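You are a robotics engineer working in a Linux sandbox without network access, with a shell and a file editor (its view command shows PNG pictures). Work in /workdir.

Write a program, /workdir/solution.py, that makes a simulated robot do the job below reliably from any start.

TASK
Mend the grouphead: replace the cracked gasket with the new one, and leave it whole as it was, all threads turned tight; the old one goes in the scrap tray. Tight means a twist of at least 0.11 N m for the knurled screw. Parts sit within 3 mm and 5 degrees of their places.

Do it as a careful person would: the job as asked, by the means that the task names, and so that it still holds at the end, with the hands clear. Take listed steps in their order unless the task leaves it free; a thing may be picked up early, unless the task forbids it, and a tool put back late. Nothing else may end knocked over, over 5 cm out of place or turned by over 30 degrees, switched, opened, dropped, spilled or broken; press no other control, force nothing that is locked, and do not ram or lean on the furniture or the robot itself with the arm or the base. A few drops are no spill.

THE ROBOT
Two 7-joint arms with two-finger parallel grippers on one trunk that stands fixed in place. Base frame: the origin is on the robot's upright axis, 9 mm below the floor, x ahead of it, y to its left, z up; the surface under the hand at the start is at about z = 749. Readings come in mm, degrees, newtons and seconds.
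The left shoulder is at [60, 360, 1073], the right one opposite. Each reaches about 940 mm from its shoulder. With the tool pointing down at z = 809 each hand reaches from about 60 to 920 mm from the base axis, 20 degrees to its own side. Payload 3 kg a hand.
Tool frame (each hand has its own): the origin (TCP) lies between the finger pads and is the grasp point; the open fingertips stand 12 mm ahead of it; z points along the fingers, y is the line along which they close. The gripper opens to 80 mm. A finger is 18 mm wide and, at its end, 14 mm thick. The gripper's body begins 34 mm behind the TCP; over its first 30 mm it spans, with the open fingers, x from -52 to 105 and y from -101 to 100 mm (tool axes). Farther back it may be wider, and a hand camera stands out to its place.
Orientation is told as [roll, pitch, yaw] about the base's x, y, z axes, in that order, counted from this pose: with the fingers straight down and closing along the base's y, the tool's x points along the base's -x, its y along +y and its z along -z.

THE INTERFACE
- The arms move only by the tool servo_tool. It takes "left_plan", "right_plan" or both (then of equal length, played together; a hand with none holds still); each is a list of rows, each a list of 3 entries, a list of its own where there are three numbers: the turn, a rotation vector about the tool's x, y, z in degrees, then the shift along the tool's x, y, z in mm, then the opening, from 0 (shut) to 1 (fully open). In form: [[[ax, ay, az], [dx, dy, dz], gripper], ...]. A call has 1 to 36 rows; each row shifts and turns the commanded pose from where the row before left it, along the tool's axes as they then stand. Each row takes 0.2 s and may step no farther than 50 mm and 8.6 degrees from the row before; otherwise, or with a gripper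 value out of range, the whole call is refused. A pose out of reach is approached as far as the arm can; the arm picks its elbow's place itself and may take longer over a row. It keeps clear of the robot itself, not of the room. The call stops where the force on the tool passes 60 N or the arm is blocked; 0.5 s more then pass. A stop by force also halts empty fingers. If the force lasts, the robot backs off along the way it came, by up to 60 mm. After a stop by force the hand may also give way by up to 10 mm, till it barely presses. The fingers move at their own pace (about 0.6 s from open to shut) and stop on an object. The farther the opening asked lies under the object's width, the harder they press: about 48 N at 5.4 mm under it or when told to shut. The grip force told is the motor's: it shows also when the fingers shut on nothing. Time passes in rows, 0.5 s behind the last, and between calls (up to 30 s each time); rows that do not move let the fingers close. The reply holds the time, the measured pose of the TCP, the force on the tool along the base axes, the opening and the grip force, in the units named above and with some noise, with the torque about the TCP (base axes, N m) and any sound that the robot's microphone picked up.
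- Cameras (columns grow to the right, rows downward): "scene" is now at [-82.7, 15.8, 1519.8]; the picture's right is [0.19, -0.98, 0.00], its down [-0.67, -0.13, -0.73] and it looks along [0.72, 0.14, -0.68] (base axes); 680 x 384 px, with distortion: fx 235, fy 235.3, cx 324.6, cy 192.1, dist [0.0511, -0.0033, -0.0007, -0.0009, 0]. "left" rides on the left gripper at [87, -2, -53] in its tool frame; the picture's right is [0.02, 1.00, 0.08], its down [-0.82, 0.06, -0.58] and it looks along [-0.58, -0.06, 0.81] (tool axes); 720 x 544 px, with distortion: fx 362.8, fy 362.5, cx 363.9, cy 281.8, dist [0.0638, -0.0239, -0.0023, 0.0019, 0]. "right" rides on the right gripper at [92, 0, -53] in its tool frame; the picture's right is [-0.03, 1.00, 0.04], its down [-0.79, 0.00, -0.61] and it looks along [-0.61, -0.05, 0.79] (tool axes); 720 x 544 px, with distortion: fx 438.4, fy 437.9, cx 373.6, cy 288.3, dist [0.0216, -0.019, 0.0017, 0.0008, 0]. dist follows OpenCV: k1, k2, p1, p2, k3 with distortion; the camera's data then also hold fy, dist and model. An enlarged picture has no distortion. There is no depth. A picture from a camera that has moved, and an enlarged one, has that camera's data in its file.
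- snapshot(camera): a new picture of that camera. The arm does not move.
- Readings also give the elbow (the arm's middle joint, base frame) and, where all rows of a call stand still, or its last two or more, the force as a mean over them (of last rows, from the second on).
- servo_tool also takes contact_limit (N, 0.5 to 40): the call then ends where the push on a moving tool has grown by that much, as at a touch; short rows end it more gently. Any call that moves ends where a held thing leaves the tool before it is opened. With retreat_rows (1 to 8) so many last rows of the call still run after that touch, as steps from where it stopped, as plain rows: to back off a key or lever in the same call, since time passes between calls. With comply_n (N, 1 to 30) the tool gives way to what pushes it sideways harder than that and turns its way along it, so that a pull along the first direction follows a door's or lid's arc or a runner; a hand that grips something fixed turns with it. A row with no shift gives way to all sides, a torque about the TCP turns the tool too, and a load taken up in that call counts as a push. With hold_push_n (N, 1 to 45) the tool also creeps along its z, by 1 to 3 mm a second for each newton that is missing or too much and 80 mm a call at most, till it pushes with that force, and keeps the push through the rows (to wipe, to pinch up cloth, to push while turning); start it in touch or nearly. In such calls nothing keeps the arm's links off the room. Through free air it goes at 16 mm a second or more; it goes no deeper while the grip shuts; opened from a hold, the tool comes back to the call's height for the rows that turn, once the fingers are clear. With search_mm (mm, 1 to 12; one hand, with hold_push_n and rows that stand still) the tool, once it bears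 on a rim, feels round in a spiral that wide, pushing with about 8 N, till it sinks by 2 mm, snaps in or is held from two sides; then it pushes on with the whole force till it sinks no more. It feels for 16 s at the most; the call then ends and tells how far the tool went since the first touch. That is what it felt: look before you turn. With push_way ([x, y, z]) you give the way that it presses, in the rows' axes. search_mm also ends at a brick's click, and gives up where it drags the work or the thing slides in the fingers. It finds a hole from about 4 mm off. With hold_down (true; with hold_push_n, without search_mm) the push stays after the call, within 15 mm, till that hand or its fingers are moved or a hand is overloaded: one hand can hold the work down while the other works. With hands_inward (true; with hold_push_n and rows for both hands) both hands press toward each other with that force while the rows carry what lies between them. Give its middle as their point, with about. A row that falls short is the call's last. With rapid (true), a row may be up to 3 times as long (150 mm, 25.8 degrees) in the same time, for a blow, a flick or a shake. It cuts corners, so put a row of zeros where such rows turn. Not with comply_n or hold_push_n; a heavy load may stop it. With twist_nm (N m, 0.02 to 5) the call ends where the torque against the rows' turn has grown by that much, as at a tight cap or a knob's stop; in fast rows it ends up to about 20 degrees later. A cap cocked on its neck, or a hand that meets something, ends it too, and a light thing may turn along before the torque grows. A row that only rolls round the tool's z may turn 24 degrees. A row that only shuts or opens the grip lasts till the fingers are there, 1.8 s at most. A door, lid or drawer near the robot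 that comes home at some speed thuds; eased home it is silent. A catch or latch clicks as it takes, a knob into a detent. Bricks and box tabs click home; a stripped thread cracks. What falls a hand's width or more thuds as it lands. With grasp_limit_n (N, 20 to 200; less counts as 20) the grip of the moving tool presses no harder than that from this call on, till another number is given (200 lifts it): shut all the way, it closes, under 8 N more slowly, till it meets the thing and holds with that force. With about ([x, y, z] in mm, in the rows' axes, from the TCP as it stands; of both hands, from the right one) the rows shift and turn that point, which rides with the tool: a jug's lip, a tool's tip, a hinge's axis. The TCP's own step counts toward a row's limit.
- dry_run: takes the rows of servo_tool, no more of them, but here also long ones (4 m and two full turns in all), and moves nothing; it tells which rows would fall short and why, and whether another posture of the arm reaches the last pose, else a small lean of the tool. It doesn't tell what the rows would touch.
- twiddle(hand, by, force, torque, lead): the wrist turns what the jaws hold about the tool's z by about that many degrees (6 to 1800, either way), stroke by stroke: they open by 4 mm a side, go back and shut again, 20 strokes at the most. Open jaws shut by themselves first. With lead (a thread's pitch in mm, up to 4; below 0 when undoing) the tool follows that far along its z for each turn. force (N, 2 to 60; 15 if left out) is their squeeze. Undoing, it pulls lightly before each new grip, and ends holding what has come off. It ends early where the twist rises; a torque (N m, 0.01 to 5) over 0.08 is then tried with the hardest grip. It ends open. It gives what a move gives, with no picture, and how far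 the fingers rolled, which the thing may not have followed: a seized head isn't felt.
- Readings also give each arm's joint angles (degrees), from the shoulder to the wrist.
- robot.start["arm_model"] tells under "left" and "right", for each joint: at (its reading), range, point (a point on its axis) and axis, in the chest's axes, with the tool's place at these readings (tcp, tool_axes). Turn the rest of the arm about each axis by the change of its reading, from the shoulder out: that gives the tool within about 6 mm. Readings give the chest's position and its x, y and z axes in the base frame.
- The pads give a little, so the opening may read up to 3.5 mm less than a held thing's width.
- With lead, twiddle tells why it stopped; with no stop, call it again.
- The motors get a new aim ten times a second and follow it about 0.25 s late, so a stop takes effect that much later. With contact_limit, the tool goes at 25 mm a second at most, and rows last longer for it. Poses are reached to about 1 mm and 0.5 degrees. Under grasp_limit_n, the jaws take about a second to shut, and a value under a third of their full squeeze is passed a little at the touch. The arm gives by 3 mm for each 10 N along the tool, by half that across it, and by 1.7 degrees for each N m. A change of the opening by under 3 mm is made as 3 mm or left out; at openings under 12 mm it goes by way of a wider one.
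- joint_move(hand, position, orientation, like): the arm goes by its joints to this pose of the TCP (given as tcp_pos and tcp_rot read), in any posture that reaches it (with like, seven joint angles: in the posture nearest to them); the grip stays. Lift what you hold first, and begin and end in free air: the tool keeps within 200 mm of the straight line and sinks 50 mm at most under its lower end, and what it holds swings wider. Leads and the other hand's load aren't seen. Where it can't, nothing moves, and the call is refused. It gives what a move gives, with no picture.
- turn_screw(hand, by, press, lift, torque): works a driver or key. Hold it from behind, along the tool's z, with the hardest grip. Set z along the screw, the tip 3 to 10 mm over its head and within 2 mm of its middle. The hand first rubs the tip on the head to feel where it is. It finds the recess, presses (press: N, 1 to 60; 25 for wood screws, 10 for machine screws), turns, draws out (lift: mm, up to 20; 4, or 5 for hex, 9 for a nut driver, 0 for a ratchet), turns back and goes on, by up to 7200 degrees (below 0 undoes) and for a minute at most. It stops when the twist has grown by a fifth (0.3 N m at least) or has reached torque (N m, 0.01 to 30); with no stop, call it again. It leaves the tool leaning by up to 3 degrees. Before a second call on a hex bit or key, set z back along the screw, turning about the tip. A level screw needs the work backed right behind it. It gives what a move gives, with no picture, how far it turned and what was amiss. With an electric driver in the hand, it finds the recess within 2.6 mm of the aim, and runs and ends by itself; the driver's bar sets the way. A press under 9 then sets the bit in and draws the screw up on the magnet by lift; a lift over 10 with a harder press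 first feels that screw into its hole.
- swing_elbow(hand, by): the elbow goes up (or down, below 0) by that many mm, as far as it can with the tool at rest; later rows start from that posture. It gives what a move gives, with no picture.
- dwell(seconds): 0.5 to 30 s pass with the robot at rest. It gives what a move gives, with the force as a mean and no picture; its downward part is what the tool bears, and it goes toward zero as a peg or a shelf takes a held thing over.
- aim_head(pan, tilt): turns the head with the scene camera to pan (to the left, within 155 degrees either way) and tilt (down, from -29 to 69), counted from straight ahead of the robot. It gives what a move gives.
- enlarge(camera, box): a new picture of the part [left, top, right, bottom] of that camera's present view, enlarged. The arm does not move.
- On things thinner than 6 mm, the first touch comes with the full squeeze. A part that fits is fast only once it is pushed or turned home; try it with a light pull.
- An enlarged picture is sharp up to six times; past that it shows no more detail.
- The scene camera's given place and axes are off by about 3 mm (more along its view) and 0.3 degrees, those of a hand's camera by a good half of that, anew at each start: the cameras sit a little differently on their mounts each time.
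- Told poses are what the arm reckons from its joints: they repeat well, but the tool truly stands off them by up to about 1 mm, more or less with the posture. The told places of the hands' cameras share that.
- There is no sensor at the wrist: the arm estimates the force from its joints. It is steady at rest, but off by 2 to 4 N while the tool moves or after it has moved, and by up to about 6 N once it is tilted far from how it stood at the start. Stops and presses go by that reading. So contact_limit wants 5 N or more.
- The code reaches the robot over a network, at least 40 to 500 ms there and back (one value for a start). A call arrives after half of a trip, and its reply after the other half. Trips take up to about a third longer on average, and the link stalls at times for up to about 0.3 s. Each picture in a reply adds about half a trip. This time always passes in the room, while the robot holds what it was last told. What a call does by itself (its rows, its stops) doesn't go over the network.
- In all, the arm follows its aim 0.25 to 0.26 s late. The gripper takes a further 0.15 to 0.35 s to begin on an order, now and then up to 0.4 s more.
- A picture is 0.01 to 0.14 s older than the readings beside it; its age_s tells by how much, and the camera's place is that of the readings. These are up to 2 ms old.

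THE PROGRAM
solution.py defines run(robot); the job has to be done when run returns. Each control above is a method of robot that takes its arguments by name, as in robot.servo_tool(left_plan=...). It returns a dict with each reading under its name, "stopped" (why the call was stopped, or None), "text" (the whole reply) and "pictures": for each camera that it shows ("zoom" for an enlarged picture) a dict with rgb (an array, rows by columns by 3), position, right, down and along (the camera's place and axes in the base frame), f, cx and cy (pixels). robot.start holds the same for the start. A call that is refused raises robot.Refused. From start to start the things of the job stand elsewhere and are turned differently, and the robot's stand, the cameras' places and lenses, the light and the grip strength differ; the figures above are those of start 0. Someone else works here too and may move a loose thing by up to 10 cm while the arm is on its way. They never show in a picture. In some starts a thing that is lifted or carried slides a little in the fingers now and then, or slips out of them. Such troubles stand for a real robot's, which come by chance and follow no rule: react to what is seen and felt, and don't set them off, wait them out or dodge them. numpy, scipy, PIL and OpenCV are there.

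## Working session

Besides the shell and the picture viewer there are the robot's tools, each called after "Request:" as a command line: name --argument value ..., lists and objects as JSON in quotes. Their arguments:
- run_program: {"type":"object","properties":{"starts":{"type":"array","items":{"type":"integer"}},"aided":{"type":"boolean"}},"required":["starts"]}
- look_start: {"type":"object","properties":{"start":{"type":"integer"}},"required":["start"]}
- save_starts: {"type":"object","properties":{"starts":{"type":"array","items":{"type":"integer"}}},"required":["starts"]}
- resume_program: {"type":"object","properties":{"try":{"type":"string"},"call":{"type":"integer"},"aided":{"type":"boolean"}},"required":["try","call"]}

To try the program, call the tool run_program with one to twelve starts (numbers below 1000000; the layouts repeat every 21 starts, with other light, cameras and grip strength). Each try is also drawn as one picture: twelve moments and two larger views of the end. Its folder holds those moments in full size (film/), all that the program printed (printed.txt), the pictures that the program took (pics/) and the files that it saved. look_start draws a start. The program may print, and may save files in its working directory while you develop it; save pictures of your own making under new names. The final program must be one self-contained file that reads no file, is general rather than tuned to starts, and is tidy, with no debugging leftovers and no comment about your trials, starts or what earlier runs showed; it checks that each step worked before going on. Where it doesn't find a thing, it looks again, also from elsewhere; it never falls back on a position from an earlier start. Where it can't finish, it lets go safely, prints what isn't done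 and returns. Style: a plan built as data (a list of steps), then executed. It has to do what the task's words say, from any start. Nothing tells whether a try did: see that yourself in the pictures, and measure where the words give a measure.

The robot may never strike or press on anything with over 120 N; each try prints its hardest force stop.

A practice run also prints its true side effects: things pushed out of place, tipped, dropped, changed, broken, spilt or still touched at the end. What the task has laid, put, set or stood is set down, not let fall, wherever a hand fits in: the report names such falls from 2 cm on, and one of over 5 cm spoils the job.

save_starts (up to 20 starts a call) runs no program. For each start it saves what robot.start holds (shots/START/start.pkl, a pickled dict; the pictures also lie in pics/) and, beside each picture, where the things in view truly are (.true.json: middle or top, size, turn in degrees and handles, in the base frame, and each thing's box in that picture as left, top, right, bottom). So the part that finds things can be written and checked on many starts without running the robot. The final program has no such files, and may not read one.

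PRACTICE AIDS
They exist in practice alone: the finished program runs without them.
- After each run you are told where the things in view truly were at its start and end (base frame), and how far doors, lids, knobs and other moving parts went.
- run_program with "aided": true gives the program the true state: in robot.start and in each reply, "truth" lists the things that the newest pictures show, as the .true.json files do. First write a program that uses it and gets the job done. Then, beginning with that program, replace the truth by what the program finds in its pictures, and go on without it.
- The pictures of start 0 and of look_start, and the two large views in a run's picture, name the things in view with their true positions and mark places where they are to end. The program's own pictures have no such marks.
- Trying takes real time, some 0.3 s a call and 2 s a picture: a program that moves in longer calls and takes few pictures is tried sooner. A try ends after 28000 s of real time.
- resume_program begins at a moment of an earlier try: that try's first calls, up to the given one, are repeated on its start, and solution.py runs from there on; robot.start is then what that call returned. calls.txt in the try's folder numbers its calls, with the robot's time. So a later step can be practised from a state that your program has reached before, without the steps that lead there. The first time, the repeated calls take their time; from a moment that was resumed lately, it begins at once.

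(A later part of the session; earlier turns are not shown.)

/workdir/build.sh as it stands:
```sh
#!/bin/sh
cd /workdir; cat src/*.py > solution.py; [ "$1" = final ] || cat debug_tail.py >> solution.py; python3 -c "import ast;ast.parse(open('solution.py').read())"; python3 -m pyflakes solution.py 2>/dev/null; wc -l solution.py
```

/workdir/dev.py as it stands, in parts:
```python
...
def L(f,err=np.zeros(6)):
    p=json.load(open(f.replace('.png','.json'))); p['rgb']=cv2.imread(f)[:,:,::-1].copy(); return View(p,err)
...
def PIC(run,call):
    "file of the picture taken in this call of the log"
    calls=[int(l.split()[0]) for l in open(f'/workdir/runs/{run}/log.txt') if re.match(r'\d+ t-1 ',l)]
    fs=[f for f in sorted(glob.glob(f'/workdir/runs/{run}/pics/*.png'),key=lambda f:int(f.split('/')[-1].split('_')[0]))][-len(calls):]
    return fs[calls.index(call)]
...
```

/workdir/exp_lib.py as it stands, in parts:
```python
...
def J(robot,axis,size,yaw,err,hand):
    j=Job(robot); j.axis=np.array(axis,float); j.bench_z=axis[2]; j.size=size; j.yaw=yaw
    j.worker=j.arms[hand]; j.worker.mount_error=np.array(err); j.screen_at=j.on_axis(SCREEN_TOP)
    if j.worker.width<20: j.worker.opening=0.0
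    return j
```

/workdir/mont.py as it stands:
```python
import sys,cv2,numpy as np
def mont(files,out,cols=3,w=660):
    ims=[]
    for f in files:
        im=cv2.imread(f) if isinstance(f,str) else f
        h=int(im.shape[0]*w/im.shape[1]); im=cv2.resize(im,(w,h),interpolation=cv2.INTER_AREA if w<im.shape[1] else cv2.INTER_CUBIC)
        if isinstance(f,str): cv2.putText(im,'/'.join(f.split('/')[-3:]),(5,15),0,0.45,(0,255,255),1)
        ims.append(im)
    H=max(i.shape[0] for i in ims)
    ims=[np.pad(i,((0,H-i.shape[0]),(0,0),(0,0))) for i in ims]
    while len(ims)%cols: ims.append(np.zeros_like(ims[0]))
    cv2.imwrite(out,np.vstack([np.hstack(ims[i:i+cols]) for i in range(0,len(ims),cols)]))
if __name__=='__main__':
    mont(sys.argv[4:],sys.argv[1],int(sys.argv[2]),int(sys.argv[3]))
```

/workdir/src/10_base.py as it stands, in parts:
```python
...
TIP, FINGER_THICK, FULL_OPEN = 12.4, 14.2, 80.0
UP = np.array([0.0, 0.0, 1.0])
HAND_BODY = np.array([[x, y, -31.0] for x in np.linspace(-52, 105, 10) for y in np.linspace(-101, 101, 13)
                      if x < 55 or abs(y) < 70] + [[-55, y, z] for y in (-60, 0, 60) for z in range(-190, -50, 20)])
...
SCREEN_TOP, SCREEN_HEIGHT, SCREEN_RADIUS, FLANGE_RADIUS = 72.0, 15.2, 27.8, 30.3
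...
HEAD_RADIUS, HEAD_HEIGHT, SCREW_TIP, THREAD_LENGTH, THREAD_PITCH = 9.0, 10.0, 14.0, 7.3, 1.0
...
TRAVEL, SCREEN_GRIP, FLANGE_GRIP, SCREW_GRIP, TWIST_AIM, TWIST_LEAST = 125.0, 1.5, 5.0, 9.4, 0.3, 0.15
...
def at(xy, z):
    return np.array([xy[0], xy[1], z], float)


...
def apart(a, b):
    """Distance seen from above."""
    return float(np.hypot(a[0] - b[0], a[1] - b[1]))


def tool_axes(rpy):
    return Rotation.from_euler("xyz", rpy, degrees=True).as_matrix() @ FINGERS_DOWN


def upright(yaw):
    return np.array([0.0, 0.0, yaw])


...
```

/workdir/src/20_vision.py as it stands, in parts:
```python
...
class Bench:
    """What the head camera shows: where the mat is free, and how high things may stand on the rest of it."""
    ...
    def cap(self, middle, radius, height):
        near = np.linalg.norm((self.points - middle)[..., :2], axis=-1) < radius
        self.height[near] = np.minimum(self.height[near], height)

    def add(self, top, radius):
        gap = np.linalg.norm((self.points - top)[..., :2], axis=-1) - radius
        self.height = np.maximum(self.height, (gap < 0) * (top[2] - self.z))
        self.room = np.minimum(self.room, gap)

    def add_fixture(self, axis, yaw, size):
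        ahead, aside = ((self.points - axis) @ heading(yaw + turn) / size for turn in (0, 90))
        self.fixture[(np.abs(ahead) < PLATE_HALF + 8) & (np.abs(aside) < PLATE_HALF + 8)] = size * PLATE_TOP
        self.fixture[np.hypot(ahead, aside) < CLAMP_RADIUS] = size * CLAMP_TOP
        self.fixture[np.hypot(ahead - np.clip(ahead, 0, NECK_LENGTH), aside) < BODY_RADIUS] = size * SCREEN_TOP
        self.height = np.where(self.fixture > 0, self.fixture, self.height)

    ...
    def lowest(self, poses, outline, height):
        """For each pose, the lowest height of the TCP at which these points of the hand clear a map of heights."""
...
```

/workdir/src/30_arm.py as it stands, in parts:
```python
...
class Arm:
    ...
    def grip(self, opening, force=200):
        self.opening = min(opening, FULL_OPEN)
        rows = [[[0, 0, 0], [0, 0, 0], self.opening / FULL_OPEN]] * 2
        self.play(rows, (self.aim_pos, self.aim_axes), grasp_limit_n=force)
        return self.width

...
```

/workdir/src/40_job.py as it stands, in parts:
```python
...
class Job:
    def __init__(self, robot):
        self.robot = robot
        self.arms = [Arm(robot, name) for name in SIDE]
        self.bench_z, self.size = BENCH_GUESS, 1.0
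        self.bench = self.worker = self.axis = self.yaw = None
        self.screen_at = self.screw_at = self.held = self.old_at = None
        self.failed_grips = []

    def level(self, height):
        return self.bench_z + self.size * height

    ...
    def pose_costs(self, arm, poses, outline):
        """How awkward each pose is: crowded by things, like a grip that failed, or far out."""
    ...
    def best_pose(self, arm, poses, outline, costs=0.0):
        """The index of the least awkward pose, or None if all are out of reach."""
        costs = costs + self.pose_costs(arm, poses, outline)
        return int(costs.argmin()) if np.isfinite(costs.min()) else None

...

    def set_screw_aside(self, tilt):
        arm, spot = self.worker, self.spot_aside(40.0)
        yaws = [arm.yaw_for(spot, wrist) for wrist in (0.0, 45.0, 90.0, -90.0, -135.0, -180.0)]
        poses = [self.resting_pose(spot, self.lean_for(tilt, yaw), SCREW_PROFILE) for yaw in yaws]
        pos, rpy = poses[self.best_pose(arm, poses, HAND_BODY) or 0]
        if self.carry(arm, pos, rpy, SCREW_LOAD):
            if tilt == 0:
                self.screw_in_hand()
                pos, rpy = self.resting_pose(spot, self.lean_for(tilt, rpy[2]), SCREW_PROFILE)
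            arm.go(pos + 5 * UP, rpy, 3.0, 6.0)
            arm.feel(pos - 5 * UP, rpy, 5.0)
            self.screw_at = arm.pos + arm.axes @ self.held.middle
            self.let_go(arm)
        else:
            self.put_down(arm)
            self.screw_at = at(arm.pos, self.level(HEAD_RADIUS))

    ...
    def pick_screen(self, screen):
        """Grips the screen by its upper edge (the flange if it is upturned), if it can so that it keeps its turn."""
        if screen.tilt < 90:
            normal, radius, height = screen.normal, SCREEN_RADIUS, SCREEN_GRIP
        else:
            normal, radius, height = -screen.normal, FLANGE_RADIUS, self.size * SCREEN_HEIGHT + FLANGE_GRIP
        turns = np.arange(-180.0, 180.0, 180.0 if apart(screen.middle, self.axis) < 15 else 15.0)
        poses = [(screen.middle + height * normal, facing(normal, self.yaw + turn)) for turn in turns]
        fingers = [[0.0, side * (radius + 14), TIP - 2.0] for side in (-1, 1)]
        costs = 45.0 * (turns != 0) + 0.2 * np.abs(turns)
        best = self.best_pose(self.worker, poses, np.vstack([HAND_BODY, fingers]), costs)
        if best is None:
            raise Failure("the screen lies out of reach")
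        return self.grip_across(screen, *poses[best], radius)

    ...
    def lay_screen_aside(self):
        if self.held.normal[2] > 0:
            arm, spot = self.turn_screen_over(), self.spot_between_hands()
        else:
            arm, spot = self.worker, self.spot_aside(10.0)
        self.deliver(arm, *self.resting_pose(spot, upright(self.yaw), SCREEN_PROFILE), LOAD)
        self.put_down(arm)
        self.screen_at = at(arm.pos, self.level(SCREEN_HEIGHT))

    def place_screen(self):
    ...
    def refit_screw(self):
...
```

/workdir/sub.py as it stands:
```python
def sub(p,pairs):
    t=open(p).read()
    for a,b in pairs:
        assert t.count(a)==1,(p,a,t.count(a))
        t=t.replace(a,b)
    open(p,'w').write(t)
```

```bash
cd /workdir && grep -E "(find_screw|pick_screw>grip_across>grip|set_screw_aside|find_head|= pick_screw|measured)" runs/061_start401/log.txt | sed 's/, /,/g' | cut -c1-230 | sed -n 10,125p
```

```text
326 t748 refit_screw>set_screw_aside>go  r [714.3,-319.5,755.3] [0.2,42.7,-86.8] w16.2 F[0.4,3.2,1.1] M-0.28 e1203  
327 t750 refit_screw>set_screw_aside>feel>go  r [714.4,-319.5,750.1] [0.2,42.7,-86.8] w16.2 F[1.7,2.7,2.1] M0.08 e1199 stopped in row 6 (right hand): TOUCH 
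328 t751 refit_screw>set_screw_aside>let_go>grip  r [714.4,-319.4,750.1] [0.2,42.7,-86.8] w25.2 F[1.6,2.6,2.1] M0.09 e1199  
329 t753 refit_screw>set_screw_aside>let_go>go  r [714.6,-335.9,768.7] [0.2,42.7,-86.8] w25.2 F[1.9,2.9,0.3] M-0.16 e1210  
= find_screw R([ 714.51 -313.91  743.02] t51.6 b93)
350 t806 refit_screw>pick_screw>grip_across>grip  r [715.0,-313.2,752.7] [-0.1,0.1,93.2] w16.5 F[2.1,0.8,0.6] M0.13 e1232  
= pick_screw 51.61
351 t807 refit_screw>set_screw_aside>carry>go  r [714.4,-313.5,796.3] [0.0,0.1,93.2] w16.5 F[2.8,1.9,-0.8] M-0.13 e1258  
352 t810 refit_screw>set_screw_aside>carry  r [674.3,-116.2,797.4] [0.0,0.3,22.1] w16.5 F[0.9,0.7,-0.2] M-0.23 e1254  
353 t814 refit_screw>set_screw_aside>go  r [674.8,-116.3,758.1] [0.0,0.3,21.7] w16.5 F[1.7,2.1,0.2] M-0.11 e1231  
354 t815 refit_screw>set_screw_aside>feel>go  r [675.0,-116.1,755.0] [0.0,0.3,21.7] w16.5 F[1.7,2.2,0.8] M-0.06 e1228 stopped in row 6 (right hand): TOUCH 
355 t817 refit_screw>set_screw_aside>let_go>grip  r [674.5,-116.3,755.0] [0.0,0.3,21.7] w25.5 F[2.5,2.5,0.4] M-0.12 e1229  
356 t818 refit_screw>set_screw_aside>let_go>go  r [674.6,-116.6,780.2] [0.0,0.3,21.7] w25.5 F[1.8,0.9,0.1] M-0.22 e1244  
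= find_screw R([ 674.55 -116.22  742.92] t52.9 b22)
377 t865 refit_screw>pick_screw>grip_across>grip  r [674.2,-115.2,751.9] [0.0,0.1,22.0] w16.5 F[1.2,0.0,-0.8] M-0.01 e1226  
= pick_screw 52.94
378 t866 refit_screw>set_screw_aside>carry>go  r [673.9,-116.1,800.6] [0.0,0.1,22.0] w16.5 F[1.1,0.0,1.0] M-0.54 e1255  
379 t870 refit_screw>set_screw_aside>carry  r [714.0,-311.9,786.7] [-0.1,-0.2,93.2] w16.5 F[0.2,0.2,0.0] M-0.10 e1253  
380 t872 refit_screw>set_screw_aside>go  r [714.2,-312.3,757.0] [-0.1,-0.2,93.1] w16.5 F[2.5,0.3,-0.1] M-0.03 e1235  
381 t874 refit_screw>set_screw_aside>feel>go  r [715.4,-312.2,751.9] [-0.1,0.3,93.1] w16.5 F[3.4,-0.4,-0.5] M-0.04 e1231 stopped in row 7 (right hand): TOUCH 
382 t876 refit_screw>set_screw_aside>let_go>grip  r [714.1,-312.2,752.0] [-0.1,0.3,93.1] w25.5 F[3.2,-0.6,-0.5] M-0.05 e1232  
383 t877 refit_screw>set_screw_aside>let_go>go  r [714.0,-312.1,776.5] [-0.1,0.3,93.1] w25.5 F[1.1,-0.7,-1.7] M-0.31 e1247  
= find_screw R([ 714.51 -312.78  742.95] t52.5 b92)
404 t925 refit_screw>pick_screw>grip_across>grip  r [714.9,-312.9,752.2] [0.1,0.1,92.1] w16.5 F[0.2,0.5,-0.8] M0.18 e1231  
= pick_screw 52.53
405 t927 refit_screw>set_screw_aside>carry>go  r [714.4,-312.7,796.6] [0.1,0.1,92.1] w16.5 F[1.6,1.0,-1.7] M-0.28 e1258  
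406 t930 refit_screw>set_screw_aside>carry  r [673.6,-116.3,797.1] [-0.2,-0.1,22.2] w16.5 F[2.4,1.9,-1.3] M-0.09 e1255  
407 t933 refit_screw>set_screw_aside>go  r [673.9,-116.7,757.2] [-0.1,0.0,21.7] w16.5 F[-0.2,1.4,-0.3] M0.00 e1231  
408 t936 refit_screw>set_screw_aside>feel>go  r [674.2,-116.8,752.3] [-0.1,0.0,21.7] w16.5 F[0.6,1.2,-1.3] M-0.02 e1228 stopped in row 7 (right hand): TOUCH 
409 t937 refit_screw>set_screw_aside>let_go>grip  r [674.2,-116.8,752.3] [-0.1,-0.1,21.7] w25.5 F[0.6,1.3,-1.4] M0.00 e1228  
410 t938 refit_screw>set_screw_aside>let_go>go  r [673.4,-116.6,777.2] [-0.1,0.0,21.7] w25.5 F[0.3,1.2,-0.5] M-0.20 e1244  
= find_screw R([ 674.51 -116.62  742.58] t52.7 b22)
431 t985 refit_screw>pick_screw>grip_across>grip  r [674.6,-117.0,751.6] [0.0,-0.1,22.2] w16.5 F[1.2,2.0,-0.9] M-0.25 e1228  
= pick_screw 52.66
432 t986 refit_screw>set_screw_aside>carry>go  r [674.6,-117.2,804.0] [0.0,-0.1,22.2] w16.5 F[0.8,-0.5,-0.6] M-0.26 e1259  
433 t990 refit_screw>set_screw_aside>carry  r [715.6,-313.7,787.0] [-0.1,-0.1,92.7] w16.5 F[1.8,2.4,-0.7] M-0.10 e1251  
434 t992 refit_screw>set_screw_aside>go  r [715.5,-313.0,757.2] [0.0,0.0,93.2] w16.5 F[0.8,2.2,-1.5] M-0.03 e1233  
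435 t994 refit_screw>set_screw_aside>feel>go  r [715.3,-313.1,751.4] [0.0,0.0,93.2] w16.5 F[1.0,1.9,-1.8] M-0.01 e1230 stopped in row 7 (right hand): TOUCH 
436 t996 refit_screw>set_screw_aside>let_go>grip  r [715.3,-313.1,751.4] [0.0,0.0,93.2] w25.5 F[0.9,1.8,-1.6] M-0.02 e1230  
437 t997 refit_screw>set_screw_aside>let_go>go  r [715.0,-313.3,776.3] [0.0,0.0,93.1] w25.5 F[0.5,2.1,-1.0] M-0.36 e1245  
= find_screw R([ 715.78 -313.47  742.96] t52.9 b92)
458 t1045 refit_screw>pick_screw>grip_across>grip  r [716.2,-312.1,751.4] [-0.1,-0.2,92.0] w16.5 F[1.6,1.2,-0.3] M0.15 e1230  
= pick_screw 52.89
459 t1047 refit_screw>set_screw_aside>carry>go  r [715.7,-312.6,796.4] [-0.1,-0.2,92.0] w16.5 F[1.9,0.8,-1.2] M-0.44 e1257  
460 t1050 refit_screw>set_screw_aside>carry  r [675.9,-115.3,796.1] [0.2,0.0,21.9] w5.4 F[0.9,-0.5,-0.4] M-0.27 e1253 stopped in row 12 (right hand): the held thing left the tool 
461 t1054 refit_screw>set_screw_aside>put_down>go  r [676.0,-115.3,745.6] [0.2,0.0,21.9] w0.0 F[0.2,0.4,0.7] M-0.10 e1222 stopped in row 17 (right hand): TOUCH 
462 t1056 refit_screw>set_screw_aside>put_down>let_go>grip  r [676.0,-115.3,745.6] [0.2,0.0,21.9] w9.9 F[0.1,0.4,0.5] M-0.10 e1222  
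463 t1057 refit_screw>set_screw_aside>put_down>let_go>go  r [676.1,-115.3,770.6] [0.2,0.0,21.9] w9.9 F[3.0,0.9,-1.0] M-0.24 e1238  
= find_screw R([ 706.52 -103.57  737.91] t180.0 b-180)
484 t1105 refit_screw>pick_screw>grip_across>grip  r [700.6,-103.9,748.4] [0.0,-28.9,14.3] w16.5 F[1.6,1.8,2.3] M-0.02 e1212  
= pick_screw -101.00
485 t1107 refit_screw>set_screw_aside>carry>go  r [700.2,-103.7,802.0] [0.0,-28.9,14.3] w16.5 F[3.4,1.0,2.2] M-0.26 e1251  
486 t1113 refit_screw>set_screw_aside>carry  r [716.4,-319.8,771.9] [0.0,50.3,-86.9] w16.5 F[0.3,2.6,1.8] M-0.24 e1197  
487 t1115 refit_screw>set_screw_aside>go  r [716.6,-319.7,754.9] [0.0,50.2,-86.9] w16.5 F[1.8,2.6,1.8] M-0.15 e1186  
488 t1116 refit_screw>set_screw_aside>feel>go  r [716.7,-320.0,750.2] [0.0,50.2,-86.9] w16.5 F[2.4,2.3,2.6] M-0.11 e1182 stopped in row 5 (right hand): TOUCH 
489 t1118 refit_screw>set_screw_aside>let_go>grip  r [716.6,-320.0,750.2] [0.0,50.2,-86.9] w25.5 F[2.4,2.4,2.3] M-0.12 e1182  
490 t1119 refit_screw>set_screw_aside>let_go>go  r [717.2,-338.9,766.0] [0.0,50.1,-86.9] w25.5 F[1.4,1.6,-0.5] M-0.30 e1190  
= find_screw R([ 718.49 -312.63  742.19] t88.5 b93)
511 t1168 refit_screw>pick_screw>grip_across>grip  r [718.4,-312.4,752.4] [0.0,0.1,93.0] w16.2 F[1.8,-0.8,-0.4] M-0.15 e1229  
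= pick_screw 88.54
512 t1170 refit_screw>set_screw_aside>carry>go  r [718.0,-312.6,795.9] [0.0,0.1,93.0] w16.2 F[2.0,-0.2,-1.0] M-0.40 e1255  
513 t1173 refit_screw>set_screw_aside>carry  r [678.0,-114.5,797.4] [0.0,0.1,21.9] w16.2 F[1.2,1.2,1.3] M-0.20 e1252  
514 t1177 refit_screw>set_screw_aside>go  r [677.6,-114.5,757.9] [0.0,0.1,21.9] w16.2 F[1.0,0.8,0.3] M-0.12 e1228  
515 t1179 refit_screw>set_screw_aside>feel>go  r [678.2,-114.5,752.4] [0.0,0.1,21.4] w16.2 F[1.4,0.4,0.4] M0.04 e1225 stopped in row 7 (right hand): TOUCH 
516 t1180 refit_screw>set_screw_aside>let_go>grip  r [677.7,-114.7,752.3] [0.0,0.1,21.4] w25.2 F[1.2,0.3,0.3] M-0.26 e1225  
517 t1182 refit_screw>set_screw_aside>let_go>go  r [677.9,-114.7,777.5] [0.0,0.1,21.4] w25.2 F[0.8,1.5,-0.7] M-0.42 e1240  
= find_screw R([ 677.98 -114.48  741.76] t89.4 b22)
538 t1228 refit_screw>pick_screw>grip_across>grip  r [678.5,-114.0,751.0] [0.0,-0.1,21.8] w16.2 F[1.1,2.7,0.7] M-0.10 e1224  
= pick_screw 89.41
539 t1229 refit_screw>set_screw_aside>carry>go  r [678.4,-114.2,799.9] [0.2,0.2,21.8] w16.2 F[0.6,0.0,-1.1] M-0.34 e1253  
540 t1232 refit_screw>set_screw_aside>carry  r [714.6,-309.8,785.9] [-0.1,-0.1,92.7] w16.2 F[2.1,0.5,0.0] M-0.13 e1251  
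541 t1235 refit_screw>set_screw_aside>go  r [714.5,-309.1,756.4] [-0.1,-0.1,93.2] w16.2 F[2.5,-0.1,-2.7] M-0.05 e1233  
542 t1237 refit_screw>set_screw_aside>feel>go  r [715.0,-309.1,751.0] [-0.1,-0.1,93.2] w16.2 F[2.5,-0.6,-1.6] M-0.11 e1229 stopped in row 7 (right hand): TOUCH 
543 t1239 refit_screw>set_screw_aside>let_go>grip  r [714.5,-309.0,750.9] [-0.1,-0.1,93.2] w25.2 F[2.9,-1.2,-0.5] M0.05 e1230  
544 t1240 refit_screw>set_screw_aside>let_go>go  r [714.6,-308.8,775.2] [-0.1,-0.1,93.1] w25.2 F[2.5,0.4,0.6] M-0.20 e1245  
= find_screw R([ 714.6  -310.31  741.95] t88.0 b93)
565 t1289 refit_screw>pick_screw>grip_across>grip  r [715.2,-309.7,750.9] [0.0,-0.1,93.0] w16.2 F[-1.2,1.2,1.7] M-0.14 e1230  
= pick_screw 88.04
566 t1291 refit_screw>set_screw_aside>carry>go  r [714.6,-309.5,800.3] [0.0,-0.1,93.0] w16.2 F[-0.4,1.2,0.5] M-0.24 e1260  
567 t1294 refit_screw>set_screw_aside>carry  r [677.7,-115.4,796.6] [0.0,-0.4,22.0] w16.2 F[-0.7,-0.7,0.7] M-0.17 e1252  
568 t1297 refit_screw>set_screw_aside>go  r [678.3,-115.5,756.3] [0.1,-0.3,21.6] w16.2 F[1.1,0.7,-1.1] M-0.09 e1228  
569 t1299 refit_screw>set_screw_aside>feel>go  r [677.9,-115.4,750.7] [0.2,0.2,21.6] w16.2 F[0.0,0.9,0.8] M-0.23 e1224 stopped in row 6 (right hand): TOUCH 
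570 t1301 refit_screw>set_screw_aside>let_go>grip  r [677.9,-115.5,750.7] [0.2,0.1,21.6] w25.2 F[0.0,0.8,0.9] M-0.21 e1224  
571 t1302 refit_screw>set_screw_aside>let_go>go  r [677.3,-114.8,775.7] [0.2,0.1,21.6] w25.2 F[1.2,2.1,-0.1] M-0.25 e1239  
= find_screw R([ 677.77 -115.56  742.05] t89.4 b22)
592 t1348 refit_screw>pick_screw>grip_across>grip  r [678.8,-114.6,751.3] [-0.1,0.0,21.8] w16.2 F[2.0,-1.0,2.8] M0.06 e1225  
= pick_screw 89.40
593 t1350 refit_screw>set_screw_aside>carry>go  r [678.7,-115.1,799.6] [-0.1,0.0,21.8] w16.2 F[2.9,0.1,-0.3] M-0.17 e1254  
594 t1353 refit_screw>set_screw_aside>carry  r [714.6,-308.5,796.4] [-0.2,-0.1,92.9] w16.2 F[0.9,-1.3,0.2] M-0.09 e1257  
595 t1356 refit_screw>set_screw_aside>go  r [714.5,-308.9,755.3] [-0.1,-0.2,93.3] w16.2 F[-0.1,0.2,2.4] M-0.06 e1232  
596 t1358 refit_screw>set_screw_aside>feel>go  r [715.5,-309.0,751.3] [-0.1,-0.2,93.3] w16.2 F[1.0,-0.4,2.1] M-0.21 e1229 stopped in row 6 (right hand): TOUCH 
597 t1360 refit_screw>set_screw_aside>let_go>grip  r [714.4,-309.0,751.4] [-0.1,-0.2,93.3] w25.2 F[0.6,-0.4,2.6] M-0.27 e1230  
598 t1361 refit_screw>set_screw_aside>let_go>go  r [714.8,-308.5,776.2] [-0.1,-0.2,93.3] w25.2 F[2.5,0.6,2.2] M-0.24 e1245  
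= find_screw R([ 714.8  -310.5   742.18] t88.9 b93)
619 t1409 refit_screw>pick_screw>grip_across>grip  r [715.0,-310.8,751.0] [0.0,-0.1,92.5] w16.2 F[0.8,0.6,0.8] M-0.03 e1230  
= pick_screw 88.92
620 t1410 refit_screw>set_screw_aside>carry>go  r [714.3,-310.7,800.5] [0.0,-0.1,92.5] w16.2 F[2.0,-0.2,-1.1] M-0.30 e1260  
621 t1413 refit_screw>set_screw_aside>carry  r [677.3,-115.5,796.0] [-0.3,0.0,22.1] w16.2 F[0.8,-1.2,1.9] M-0.08 e1251  
622 t1417 refit_screw>set_screw_aside>go  r [676.9,-115.8,755.8] [-0.2,0.0,21.6] w16.2 F[1.0,-0.1,1.9] M-0.21 e1228  
623 t1419 refit_screw>set_screw_aside>feel>go  r [676.7,-115.4,750.8] [-0.3,0.0,21.6] w16.2 F[0.1,-0.3,1.4] M-0.41 e1225 stopped in row 7 (right hand): TOUCH 
624 t1420 refit_screw>set_screw_aside>let_go>grip  r [676.8,-115.4,750.9] [0.2,-0.2,21.6] w25.2 F[0.5,0.2,1.0] M-0.37 e1225  
625 t1421 refit_screw>set_screw_aside>let_go>go  r [676.8,-115.9,775.6] [0.2,-0.2,21.6] w25.2 F[1.1,0.3,0.0] M-0.23 e1241  
= find_screw R([ 677.3  -115.17  741.96] t89.9 b22)
646 t1468 refit_screw>pick_screw>grip_across>grip  r [677.6,-113.9,750.8] [0.0,-0.3,22.3] w16.2 F[1.0,-0.1,1.0] M-0.14 e1224  
= pick_screw 89.91
647 t1470 refit_screw>set_screw_aside>carry>go  r [676.3,-114.6,800.0] [0.0,-0.2,22.3] w16.2 F[0.9,1.3,-0.3] M-0.44 e1254  
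648 t1473 refit_screw>set_screw_aside>carry  r [714.6,-309.1,787.2] [0.0,-0.2,93.0] w16.2 F[0.0,1.2,-0.4] M-0.20 e1252  
649 t1476 refit_screw>set_screw_aside>go  r [713.4,-309.6,756.0] [0.0,-0.2,92.8] w16.2 F[0.9,0.7,-0.9] M-0.10 e1235  
650 t1478 refit_screw>set_screw_aside>feel>go  r [714.5,-309.6,752.3] [0.1,-0.2,93.3] w16.2 F[1.5,0.7,-0.6] M-0.09 e1231 stopped in row 6 (right hand): TOUCH 
651 t1479 refit_screw>set_screw_aside>let_go>grip  r [713.6,-309.5,752.0] [0.1,-0.2,93.3] w25.2 F[1.2,0.6,-0.5] M-0.19 e1232  
652 t1480 refit_screw>set_screw_aside>let_go>go  r [713.9,-309.5,776.5] [0.0,-0.2,93.3] w25.2 F[0.5,1.0,-0.9] M-0.31 e1247  
= find_screw R([ 713.81 -310.37  742.16] t88.7 b94)
673 t1530 refit_screw>pick_screw>grip_across>grip  r [713.7,-309.3,751.9] [-0.1,-0.3,93.6] w16.2 F[1.1,0.0,0.6] M-0.10 e1232  
= pick_screw 88.71
674 t1532 refit_screw>set_screw_aside>carry>go  r [714.3,-309.2,796.9] [-0.1,-0.3,93.6] w16.2 F[1.4,0.5,0.6] M-0.45 e1258  
675 t1535 refit_screw>set_screw_aside>carry  r [679.5,-114.1,796.8] [0.1,-0.3,21.6] w16.2 F[0.4,-0.8,-0.2] M-0.19 e1251  
```

```bash
cd /workdir && python3 - <<'E'
from sub import sub
sub('src/40_job.py',[('''    def set_screw_aside(self, tilt):
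''','''    def set_screw_aside(self, tilt):
        """Sets the held screw down at this tilt, turned so that there is room for the next grip."""
'''),
('''        pos, rpy = poses[self.best_pose(arm, poses, HAND_BODY) or 0]
''','''        next_grips = [(spot + (HEAD_RADIUS + SCREW_GRIP) * UP, upright(yaw + 180.0 * (tilt > 0))) for yaw in yaws]
        pos, rpy = poses[self.best_pose(arm, poses, HAND_BODY, self.pose_costs(arm, next_grips, HAND_BODY)) or 0]
''')])
E
cat exp.sh exp_lib.py; grep measured runs/061_start401/log.txt; sed -n '328,334p' runs/061_start401/calls.txt | cut -c1-150; sed -n '488,492p' runs/061_start401/calls.txt | cut -c1-150; for s in 407 411; do echo == $s; grep -E "^= (see_screen|pick_screen|carry|deliver)|pick_screen>grip_across>grip|left the tool" runs/061_start$s/log.txt | sed 's/, /,/g' | cut -c1-200 | tail -22; done
```

```text
#!/bin/sh
# experiment: library + given run() from stdin
cd /workdir; cat src/*.py > solution.py; cat >> solution.py; cat debug_tail.py >> solution.py
def T(robot,cam,names=('knurled screw','group screen')):
    r=robot.snapshot(camera=cam)
    return ' '.join('%s %s t%s'%(t['name'].split()[1],[int(v) for v in t['centre']],t.get('tilt')) for t in r['truth'] if t['name'] in names)
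def J(robot,axis,size,yaw,err,hand):
    j=Job(robot); j.axis=np.array(axis,float); j.bench_z=axis[2]; j.size=size; j.yaw=yaw
    j.worker=j.arms[hand]; j.worker.mount_error=np.array(err); j.screen_at=j.on_axis(SCREEN_TOP)
    if j.worker.width<20: j.worker.opening=0.0
    return j
measured [783.11  -9.36 733.2 ] 0.9930711158613356 14.5 [ 0.35 -1.14  0.42 -0.12  0.22  0.18]
328 751.3 s servo_tool
329 752.7 s servo_tool
330 754.1 s servo_tool
331 759.3 s servo_tool
332 761.1 s servo_tool
333 761.2 s enlarge
334 762.5 s servo_tool
488 1116.4 s servo_tool
489 1117.6 s servo_tool
490 1119.0 s servo_tool
491 1120.4 s servo_tool
492 1125.8 s servo_tool
== 407
269 t654 refit_screen>pick_screen>grip_across>grip  r [634.7,-119.5,764.2] [0.0,0.0,2.4] w55.9 F[0.3,-1.2,0.8] M0.12 e1259  
= pick_screen True
271 t658 refit_screen>place_screen>carry  r [789.7,-76.1,840.3] [-0.1,0.2,2.5] w47.8 F[0.5,-1.2,0.8] M0.11 e1152 stopped in row 9 (right hand): the held thing left the tool 
= carry False
= carry False
= deliver False
= see_screen R([677.59 -94.12 762.45] t0.0 b0)
= see_screen R([677.54 -94.12 762.45] t0.0 b0)
304 t711 refit_screen>pick_screen>grip_across>grip  r [678.0,-93.8,763.8] [-0.2,0.2,2.6] w55.1 F[0.3,-0.9,0.5] M0.01 e1227  
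= pick_screen True
305 t714 refit_screen>place_screen>carry>go  r [676.8,-93.8,839.3] [-0.2,0.2,2.6] w51.3 F[0.6,-1.0,-0.4] M-0.08 e1269 stopped in row 8 (right hand): the held thing left the tool 
= carry False
= carry False
= deliver False
= see_screen R([677.76 -90.03 762.45] t0.0 b0)
= see_screen R([678.03 -90.32 762.45] t0.0 b0)
330 t760 refit_screen>pick_screen>grip_across>grip  r [678.8,-89.7,764.0] [0.1,-0.3,2.4] w54.3 F[1.1,-0.3,1.1] M0.10 e1227  
= pick_screen True
= carry True
= see_screen R([790.98 -75.89 820.6 ] t0.0 b0)
= see_screen R([790.99 -75.87 820.6 ] t0.0 b0)
= carry True
== 411
= see_screen R([ 587.86 -199.86  758.63] t0.0 b0)
= carry True
= deliver True
= carry True
= deliver True
= carry True
= see_screen R([ 586.69 -200.15  758.63] t0.0 b0)
= see_screen R([ 587.72 -199.7   758.63] t0.0 b0)
241 t550 refit_screen>pick_screen>grip_across>grip  r [587.9,-200.2,770.7] [-0.2,0.0,-3.4] w70.0 F[0.7,0.4,0.3] M-0.13 e1298  
= pick_screen False
= see_screen R([ 610.98 -250.05  758.63] t0.0 b0)
= see_screen R([ 610.64 -250.34  758.63] t0.0 b0)
268 t593 refit_screen>pick_screen>grip_across>grip  r [610.4,-250.3,771.8] [0.0,-0.3,-3.5] w70.0 F[0.3,1.1,0.6] M0.02 e1294  
= pick_screen False
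= see_screen R([ 610.81 -250.28  758.63] t0.0 b0)
= see_screen R([ 610.82 -250.15  758.63] t0.0 b0)
289 t630 refit_screen>pick_screen>grip_across>grip  r [610.9,-250.2,759.6] [-0.1,-0.2,41.7] w55.2 F[0.8,0.5,0.0] M-0.18 e1287  
= pick_screen True
= carry True
= see_screen R([ 753.57 -140.84  817.  ] t0.0 b0)
= see_screen R([ 753.57 -140.9   817.  ] t0.0 b0)
= carry True
```

```bash
cd /workdir && cat dev.py | head -30; cat > t_pick.py <<'E'
exec(open('dev.py').read())
import re,glob
np.set_printoptions(precision=0,suppress=True,linewidth=200)
for d in sorted(glob.glob('runs/06[01]_*')):
    run=d.split('/')[1]; lines=open(d+'/log.txt').read().split('\n')
    m=[l for l in lines if l.startswith('measured')][0]; v=[float(x) for x in re.findall(r'-?\d+\.?\d*',m)]
    axis,size,yaw=np.array(v[:3]),v[3],v[4]
    for i,l in enumerate(lines):
        if 'refit_screen>pick_screen>grip_across>grip' in l:
            call=int([x for x in lines[:i] if 'survey>enlarged' in x][-1].split()[0])
            s=[x for x in lines[:i] if x.startswith('= see_screen')][-1]; mid=np.array([float(x) for x in re.findall(r'-?\d+\.?\d*',s)[:3]])
            if mid[2]>axis[2]+40: continue
            b=Bench(L(PIC(run,call),np.zeros(6)),axis[2]); b.cap(mid,1.5*size*SCREEN_RADIUS,mid[2]-axis[2]); b.add_fixture(axis,yaw,size)
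            turns=np.arange(-60,61,15.); poses=[(mid+SCREEN_GRIP*UP,tool_axes(upright(yaw+t))) for t in turns]
            out=np.vstack([HAND_BODY,[[0,s*(SCREEN_RADIUS+14),TIP-2] for s in (-1,1)]])
            res=[]
            for r in (0,42,46):
                if r: b.cap(mid,r*size,0.)
                res.append(np.maximum(b.lowest(poses,out,b.height)-poses[0][0][2],0))
            print(run[-3:],*res)
E
python3 t_pick.py
```

```text
import glob,json,cv2,numpy as np
for f in sorted(glob.glob('/workdir/src/*.py')): exec(compile(open(f).read(),f,'exec'))
from mont import mont
def L(f,err=np.zeros(6)):
    p=json.load(open(f.replace('.png','.json'))); p['rgb']=cv2.imread(f)[:,:,::-1].copy(); return View(p,err)
def Z(run): return sorted(glob.glob(f'/workdir/runs/{run}/pics/*zoom.png'))
DS=[2,5,6,8,9,10,11,12,13,14,17]
def TR(s): return json.load(open(f'/workdir/runs/019_start{s}/truth.json'))
import re
def PIC(run,call):
    "file of the picture taken in this call of the log"
    calls=[int(l.split()[0]) for l in open(f'/workdir/runs/{run}/log.txt') if re.match(r'\d+ t-1 ',l)]
    fs=[f for f in sorted(glob.glob(f'/workdir/runs/{run}/pics/*.png'),key=lambda f:int(f.split('/')[-1].split('_')[0]))][-len(calls):]
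    return fs[calls.index(call)]
def MEAS(run):
    l=[l for l in open(f'/workdir/runs/{run}/log.txt') if l.startswith('measured')][0]
    v=[float(x) for x in re.findall(r'-?\d+\.?\d*(?:e-?\d+)?',l)]
    return np.array(v[:3]),v[3],v[4],np.array(v[5:11])
np.set_printoptions(precision=2,suppress=True,linewidth=200)
303 [23. 23.  9.  9.  9.  6.  9.  6.  9.] [23. 23.  0.  0.  0.  0.  0.  0.  0.] [23. 23.  0.  0.  0.  0.  0.  0.  0.]
304 [23. 23.  0.  6.  9.  9.  9.  6. 23.] [23. 23.  0.  0.  0.  0.  0.  0. 23.] [23. 23.  0.  0.  0.  0.  0.  0. 23.]
306 [ 1. 24. 24. 24. 24. 24. 24. 24. 24.] [ 0. 24. 24. 24. 24. 24. 24. 24. 24.] [ 0. 24. 24. 24. 24. 24. 24. 24. 24.]
307 [ 9.  9.  9.  9.  9.  9. 27. 27. 27.] [ 1.  1.  0.  0.  0.  0. 27. 27. 27.] [ 1.  0.  0.  0.  0.  0. 27. 27. 27.]
308 [21.  9.  7.  3.  0.  9.  9. 21. 21.] [21.  0.  0.  0.  0.  0.  0. 21. 21.] [21.  0.  0.  0.  0.  0.  0. 21. 21.]
309 [28. 28. 32. 32. 32. 34. 50. 58. 70.] [28. 28. 32. 32. 32. 34. 42. 58. 70.] [ 0.  0. 32. 32. 32. 32. 32. 32. 32.]
310 [ 9.  9.  9. 31. 31. 31. 31. 31. 31.] [ 0.  0.  0. 31. 31. 31. 31. 31. 31.] [ 0.  0.  0. 31. 31. 31. 31. 31. 31.]
311 [ 9.  9.  9.  9.  9.  9. 26. 26.  9.] [ 0.  0.  0.  0.  0.  0. 26. 26.  0.] [ 0.  0.  0.  0.  0.  0. 26. 26.  0.]
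311 [ 9.  9.  9.  9.  9.  9. 26. 26.  9.] [ 0.  0.  0.  0.  0.  0. 26. 26.  0.] [ 0.  0.  0.  0.  0.  0. 26. 26.  0.]
311 [9. 9. 9. 9. 9. 9. 9. 9. 9.] [1. 0. 0. 0. 0. 0. 0. 0. 0.] [0. 0. 0. 0. 0. 0. 0. 0. 0.]
312 [28.  9.  9.  9.  9.  9.  9. 28. 28.] [28.  0.  0.  0.  0.  0.  0. 28. 28.] [28.  0.  0.  0.  0.  0.  0. 28. 28.]
312 [28.  9.  9.  9.  9.  9.  9. 28. 28.] [28.  0.  0.  0.  0.  0.  0. 28. 28.] [28.  0.  0.  0.  0.  0.  0. 28. 28.]
312 [ 9.  9.  9. 31.  9.  9.  9. 19. 43.] [ 0.  0.  0. 31.  3.  0.  0. 19. 43.] [ 0.  0.  0. 31.  3.  0.  0. 19. 43.]
313 [25.  9.  9.  9.  9.  9.  9. 25. 25.] [25.  1.  0.  0.  0.  0.  0. 25. 25.] [25.  0.  0.  0.  0.  0.  0. 25. 25.]
314 [0. 0. 3. 3. 9. 9. 9. 9. 9.] [0. 0. 0. 0. 0. 0. 0. 0. 0.] [0. 0. 0. 0. 0. 0. 0. 0. 0.]
315 [26.  9.  9. 16.  9.  9. 20. 26. 26.] [26.  0.  0. 16.  0.  0. 20. 26. 26.] [26.  0.  0. 16.  0.  0. 20. 26. 26.]
400 [20.  9.  9.  9.  9.  3.  9. 20. 20.] [20.  0.  0.  0.  0.  0.  0. 20. 20.] [20.  0.  0.  0.  0.  0.  0. 20. 20.]
401 [ 9.  9.  9.  9.  9.  9. 24. 24. 24.] [ 0.  0.  0.  0.  0.  2. 24. 24. 24.] [ 0.  0.  0.  0.  0.  0. 24. 24. 24.]
402 [ 9.  9.  9.  9.  9.  9. 27.  9.  9.] [ 5.  5.  0.  0.  0.  0. 27.  0.  1.] [ 0.  0.  0.  0.  0.  0. 27.  0.  1.]
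403 [28. 28. 31. 31. 31. 31. 31. 31. 31.] [28. 28. 31. 31. 31. 31. 31. 31. 31.] [28. 28. 31. 31. 31. 31. 31. 31. 31.]
404 [ 9.  9.  9.  9.  9.  9. 25. 25. 25.] [ 0.  0.  0.  0.  0.  0. 25. 25. 25.] [ 0.  0.  0.  0.  0.  0. 25. 25. 25.]
404 [25. 25.  9.  9.  9.  9.  9.  9.  9.] [25. 25.  0.  0.  0.  0.  0.  0.  0.] [25. 25.  0.  0.  0.  0.  0.  0.  0.]
405 [ 9. 27. 27. 27. 27. 27. 27. 27. 27.] [ 1. 27. 27. 27. 27. 27. 27. 27. 27.] [ 1. 27. 27. 27. 27. 27. 27. 27. 27.]
406 [ 9.  9.  9.  9.  9.  9. 22. 22. 22.] [ 2.  0.  0.  0.  0.  0. 22. 22. 22.] [ 0.  0.  0.  0.  0.  0. 22. 22. 22.]
407 [26. 26.  9.  9.  9.  9.  9.  9.  5.] [26. 26.  0.  0.  0.  0.  0.  0.  0.] [26. 26.  0.  0.  0.  0.  0.  0.  0.]
407 [30. 26. 26. 26.  5.  9. 26. 26. 26.] [30. 26. 26. 26.  0.  2. 26. 26. 26.] [30. 26. 26. 26.  0.  2. 26. 26. 26.]
407 [30. 26. 26. 26.  5.  9. 26. 26. 26.] [30. 26. 26. 26.  0.  2. 26. 26. 26.] [30. 26. 26. 26.  0.  2. 26. 26. 26.]
408 [23. 23. 23.  9.  9.  9.  9.  9.  9.] [23. 23. 23.  0.  0.  0.  2.  6.  6.] [23. 23. 23.  0.  0.  0.  0.  0.  2.]
409 [23.  2.  6.  9.  9.  9.  9.  9. 23.] [23.  0.  0.  0.  0.  0.  0.  0. 23.] [23.  0.  0.  0.  0.  0.  0.  0. 23.]
410 [9. 9. 9. 9. 9. 9. 9. 9. 9.] [0. 0. 0. 0. 0. 0. 0. 0. 0.] [0. 0. 0. 0. 0. 0. 0. 0. 0.]
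411 [ 9. 24. 24. 24. 24. 24. 24. 24. 24.] [ 0. 24. 24. 24. 24. 24. 24. 24. 24.] [ 0. 24. 24. 24. 24. 24. 24. 24. 24.]
411 [24. 65. 61. 57. 41. 25. 24. 24. 24.] [24. 65. 61. 57. 41. 25. 24. 24. 24.] [24. 65. 61. 53. 37. 25. 24. 24. 24.]
411 [24. 65. 61. 57. 41. 25. 24. 24. 24.] [24. 65. 61. 57. 41. 25. 24. 24. 24.] [24. 65. 61. 53. 37. 25. 24. 24. 24.]
```

```bash
cd /workdir && python3 - <<'E'
from sub import sub
sub('src/40_job.py',[('''        """Grips the screen by its upper edge (the flange if it is upturned), if it can so that it keeps its turn."""''',
'''        """Grips the screen by its upper edge; if it has not moved, in the way that it was set down."""'''),
('''        costs = 45.0 * (turns != 0) + 0.2 * np.abs(turns)
''','''        costs = (3.0 if apart(screen.middle, self.screen_laid_at) < 5 else 0.2) * np.abs(turns)
'''),
('''        self.failed_grips = []
''','''        self.screen_laid_at, self.failed_grips = np.full(3, np.inf), []
'''),
('''        self.screen_at = at(arm.pos, self.level(SCREEN_HEIGHT))
''','''        self.screen_at = self.screen_laid_at = at(arm.pos, self.level(SCREEN_HEIGHT))
''')])
E
(cat exp_lib.py; cat <<'E'
def run(robot):
    j=J(robot,[783.11,-9.36,733.2],0.99307,14.5,[0.35,-1.14,0.42,-0.12,0.22,0.18],1)
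    j.screw_at=np.array([718.,-313,742])
    j.refit_screw()
    print('Done: clear test')
E
) | ./exp.sh
```

```text
(no output)
```

Request:
resume_program --try "061_start401" --call 490

```text
start 401: the program ran to its end; ended at 1386 s after 126 calls; force stops 0; side effects: bg screw is still touched; picture: runs/062_start401/film.png
truly, at the start (base frame, mm): 
truly, at the end (base frame, mm): 
Done: clear test
```

```bash
cd /workdir && grep -E "(find_screw|pick_screw>grip_across>grip|set_screw_aside>feel|find_head|= pick_screw|insert_screw [TF]|= feel_head)" runs/062_start401/log.txt | sed 's/, /,/g' | cut -c1-200
```

```text
= find_screw R([ 718.47 -312.64  741.76] t88.4 b93)
25 t1172 refit_screw>pick_screw>grip_across>grip  r [718.5,-312.4,750.4] [0.0,-0.1,93.0] w16.5 F[3.9,0.9,1.0] M-0.10 e1228  
= pick_screw 88.40
29 t1182 refit_screw>set_screw_aside>feel>go  r [652.7,-125.3,750.3] [-0.1,0.0,-158.3] w16.5 F[0.3,1.2,0.4] M-0.03 e1230 stopped in row 7 (right hand): TOUCH 
= find_screw R([ 652.   -125.21  742.09] t89.6 b-158)
52 t1235 refit_screw>pick_screw>grip_across>grip  r [652.9,-125.2,751.0] [0.1,0.0,21.5] w16.2 F[1.8,0.8,-0.5] M0.09 e1241  
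= pick_screw -53.00
56 t1245 refit_screw>set_screw_aside>feel>go  r [717.7,-328.9,749.9] [-0.4,36.6,92.7] w16.2 F[1.4,-0.7,-0.3] M-0.21 e1201 stopped in row 7 (right hand): TOUCH 
= find_screw R([ 717.4  -335.31  743.17] t52.7 b-87)
79 t1297 refit_screw>pick_screw>grip_across>grip  r [717.1,-336.2,752.4] [-0.2,-2.6,92.9] w16.5 F[0.1,-0.2,0.9] M-0.03 e1230  
= pick_screw -0.00
= find_head R([ 664.21 -120.64  766.44] t0.8 b154)
84 t1306 refit_screw>set_screw_aside>feel>go  r [657.5,-118.1,753.6] [-0.3,49.5,156.6] w16.5 F[1.4,0.2,3.3] M-0.14 e1233 stopped in row 6 (right hand): TOUCH 
= find_screw R([ 663.79 -120.72  746.32] t0.0 b0)
107 t1360 refit_screw>pick_screw>grip_across>grip  r [664.7,-120.9,756.1] [0.0,0.1,-45.6] w16.5 F[2.0,1.0,1.4] M-0.35 e1234  
= pick_screw -0.00
= find_head R([783.08  -9.07 831.94] t3.6 b-157)
= insert_screw True
= feel_head 6.57
```

```bash
cd /workdir && awk 'length>120{print FILENAME":"FNR": "$0}' src/*.py; sed -n 134,150p src/20_vision.py; ./build.sh final; python3 - <<'E'
import ast,re
s=open('/workdir/solution.py').read(); t=ast.parse(s)
names=set()
for n in ast.walk(t):
    if isinstance(n,(ast.FunctionDef,ast.ClassDef)): names.add(n.name)
    if isinstance(n,ast.Name) and isinstance(n.ctx,ast.Store): names.add(n.id)
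    if isinstance(n,ast.Attribute) and isinstance(n.ctx,ast.Store): names.add(n.attr)
    if isinstance(n,ast.alias): names.add(n.asname or n.name)
print([n for n in names if len(re.findall(r'\b%s\b'%n,s))<2])
for f in ast.walk(t):
    if isinstance(f,ast.FunctionDef):
        st={n.id for n in ast.walk(f) if isinstance(n,ast.Name) and isinstance(n.ctx,ast.Store)}|{a.arg for a in f.args.args}
        ld={n.id for n in ast.walk(f) if isinstance(n,ast.Name) and isinstance(n.ctx,ast.Load)}
        if st-ld-{'_','self'}: print(f.name,st-ld-{'_','self'})
E
```

```text
src/10_base.py:141:         return self.width / 2 - TRAY_WALL - np.abs(heading(self.bearing + np.array([0, 90])) @ (point - self.middle)).max()
src/20_vision.py:191:     score = cv2.filter2D(view.sample(grid.points(), pale), -1, np.float32(inside / inside.sum() - around / around.sum()))
src/20_vision.py:210:             footprint &= filled_hull(mask * (labels == np.bincount(labels[distance < 45], mask[distance < 45]).argmax()))
src/20_vision.py:224:     edge, face, bore = np.abs(radius - POST_FACE) < 0.3, (radius > 4.8) & (radius < POST_FACE - 0.5), radius < BORE_RADIUS
src/20_vision.py:229:     return grid.point([i, j]) if score[i, j] > 0 and np.percentile(patch[bore], 25) < np.median(patch[face]) - 0.7 else None
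src/20_vision.py:238:     score = cv2.GaussianBlur(brass, (0, 0), 2.0) - ndimage.percentile_filter(brass, 80, footprint=np.abs(radius - 18) < 0.8)
src/20_vision.py:292:     screw, share = max((fit_screw(views, edges, Round(middle, normal), size) for normal in normals), key=lambda fit: fit[1])
src/20_vision.py:373:         score[(depth < 0.65 * PLATE_HALF) | np.any(np.abs(self.points[..., :2] - WORK_MIDDLE) > WORK_HALF, -1)] = -np.inf
src/20_vision.py:374:         return [mark for mark in self.grid.peaks(score, -np.inf, 120.0, 3) if not self.tray or self.tray.room_at(mark) < 0]
src/40_job.py:104:                 yield from screw_marks(self.look_at(self.worker, guess, 150.0, wrist=wrist), guess, self.size, search)[:2]
src/40_job.py:258:         return self.bench.free_spot(self.axis + 200 * heading(bearing(arm.shoulder - self.axis) - outward * arm.side), [arm])

def fit_walls(view, likeness, guess, size, walls):
    """Fits the outline of a part's round walls to an image that is high on the part. Gives it and the share seen."""
    angles = np.arange(0.0, 360.0, 2.5)
    outward, lower, upper, half = np.resize(walls * [1, size, size, size], (len(angles), 4)).T
    part, share = guess, 0.0
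    for span, stiffness in ((6.0, 1.0), (6.0, 0.5), (3.6, 0.1), (2.0, 0.01), (1.5, 0.01)):
        spokes = part.spokes(angles)
        toward = outward * np.sum(spokes * (view.position - part.middle - upper[:, None] * spokes), 1) > 0
        lifts, radii = np.where(toward, -half, half), np.where(toward, lower, upper)
        steps = np.arange(-span, span, 0.15)
        lines = (part.middle + lifts[:, None] * part.normal)[:, None] \
            + (radii[:, None] + outward[:, None] * steps)[..., None] * spokes[:, None]
        fall = -ndimage.gaussian_filter1d(view.sample(lines, likeness), 3.0, axis=1, order=1, mode="nearest") / 0.15
        edge = lines[np.arange(len(lines)), fall.argmax(1)]
        clear = (fall.max(1) > 0.2) & view.sees(edge)
        if clear.sum() < 30:
1474 solution.py
[]
plate_bearing {'b', 'g'}
```

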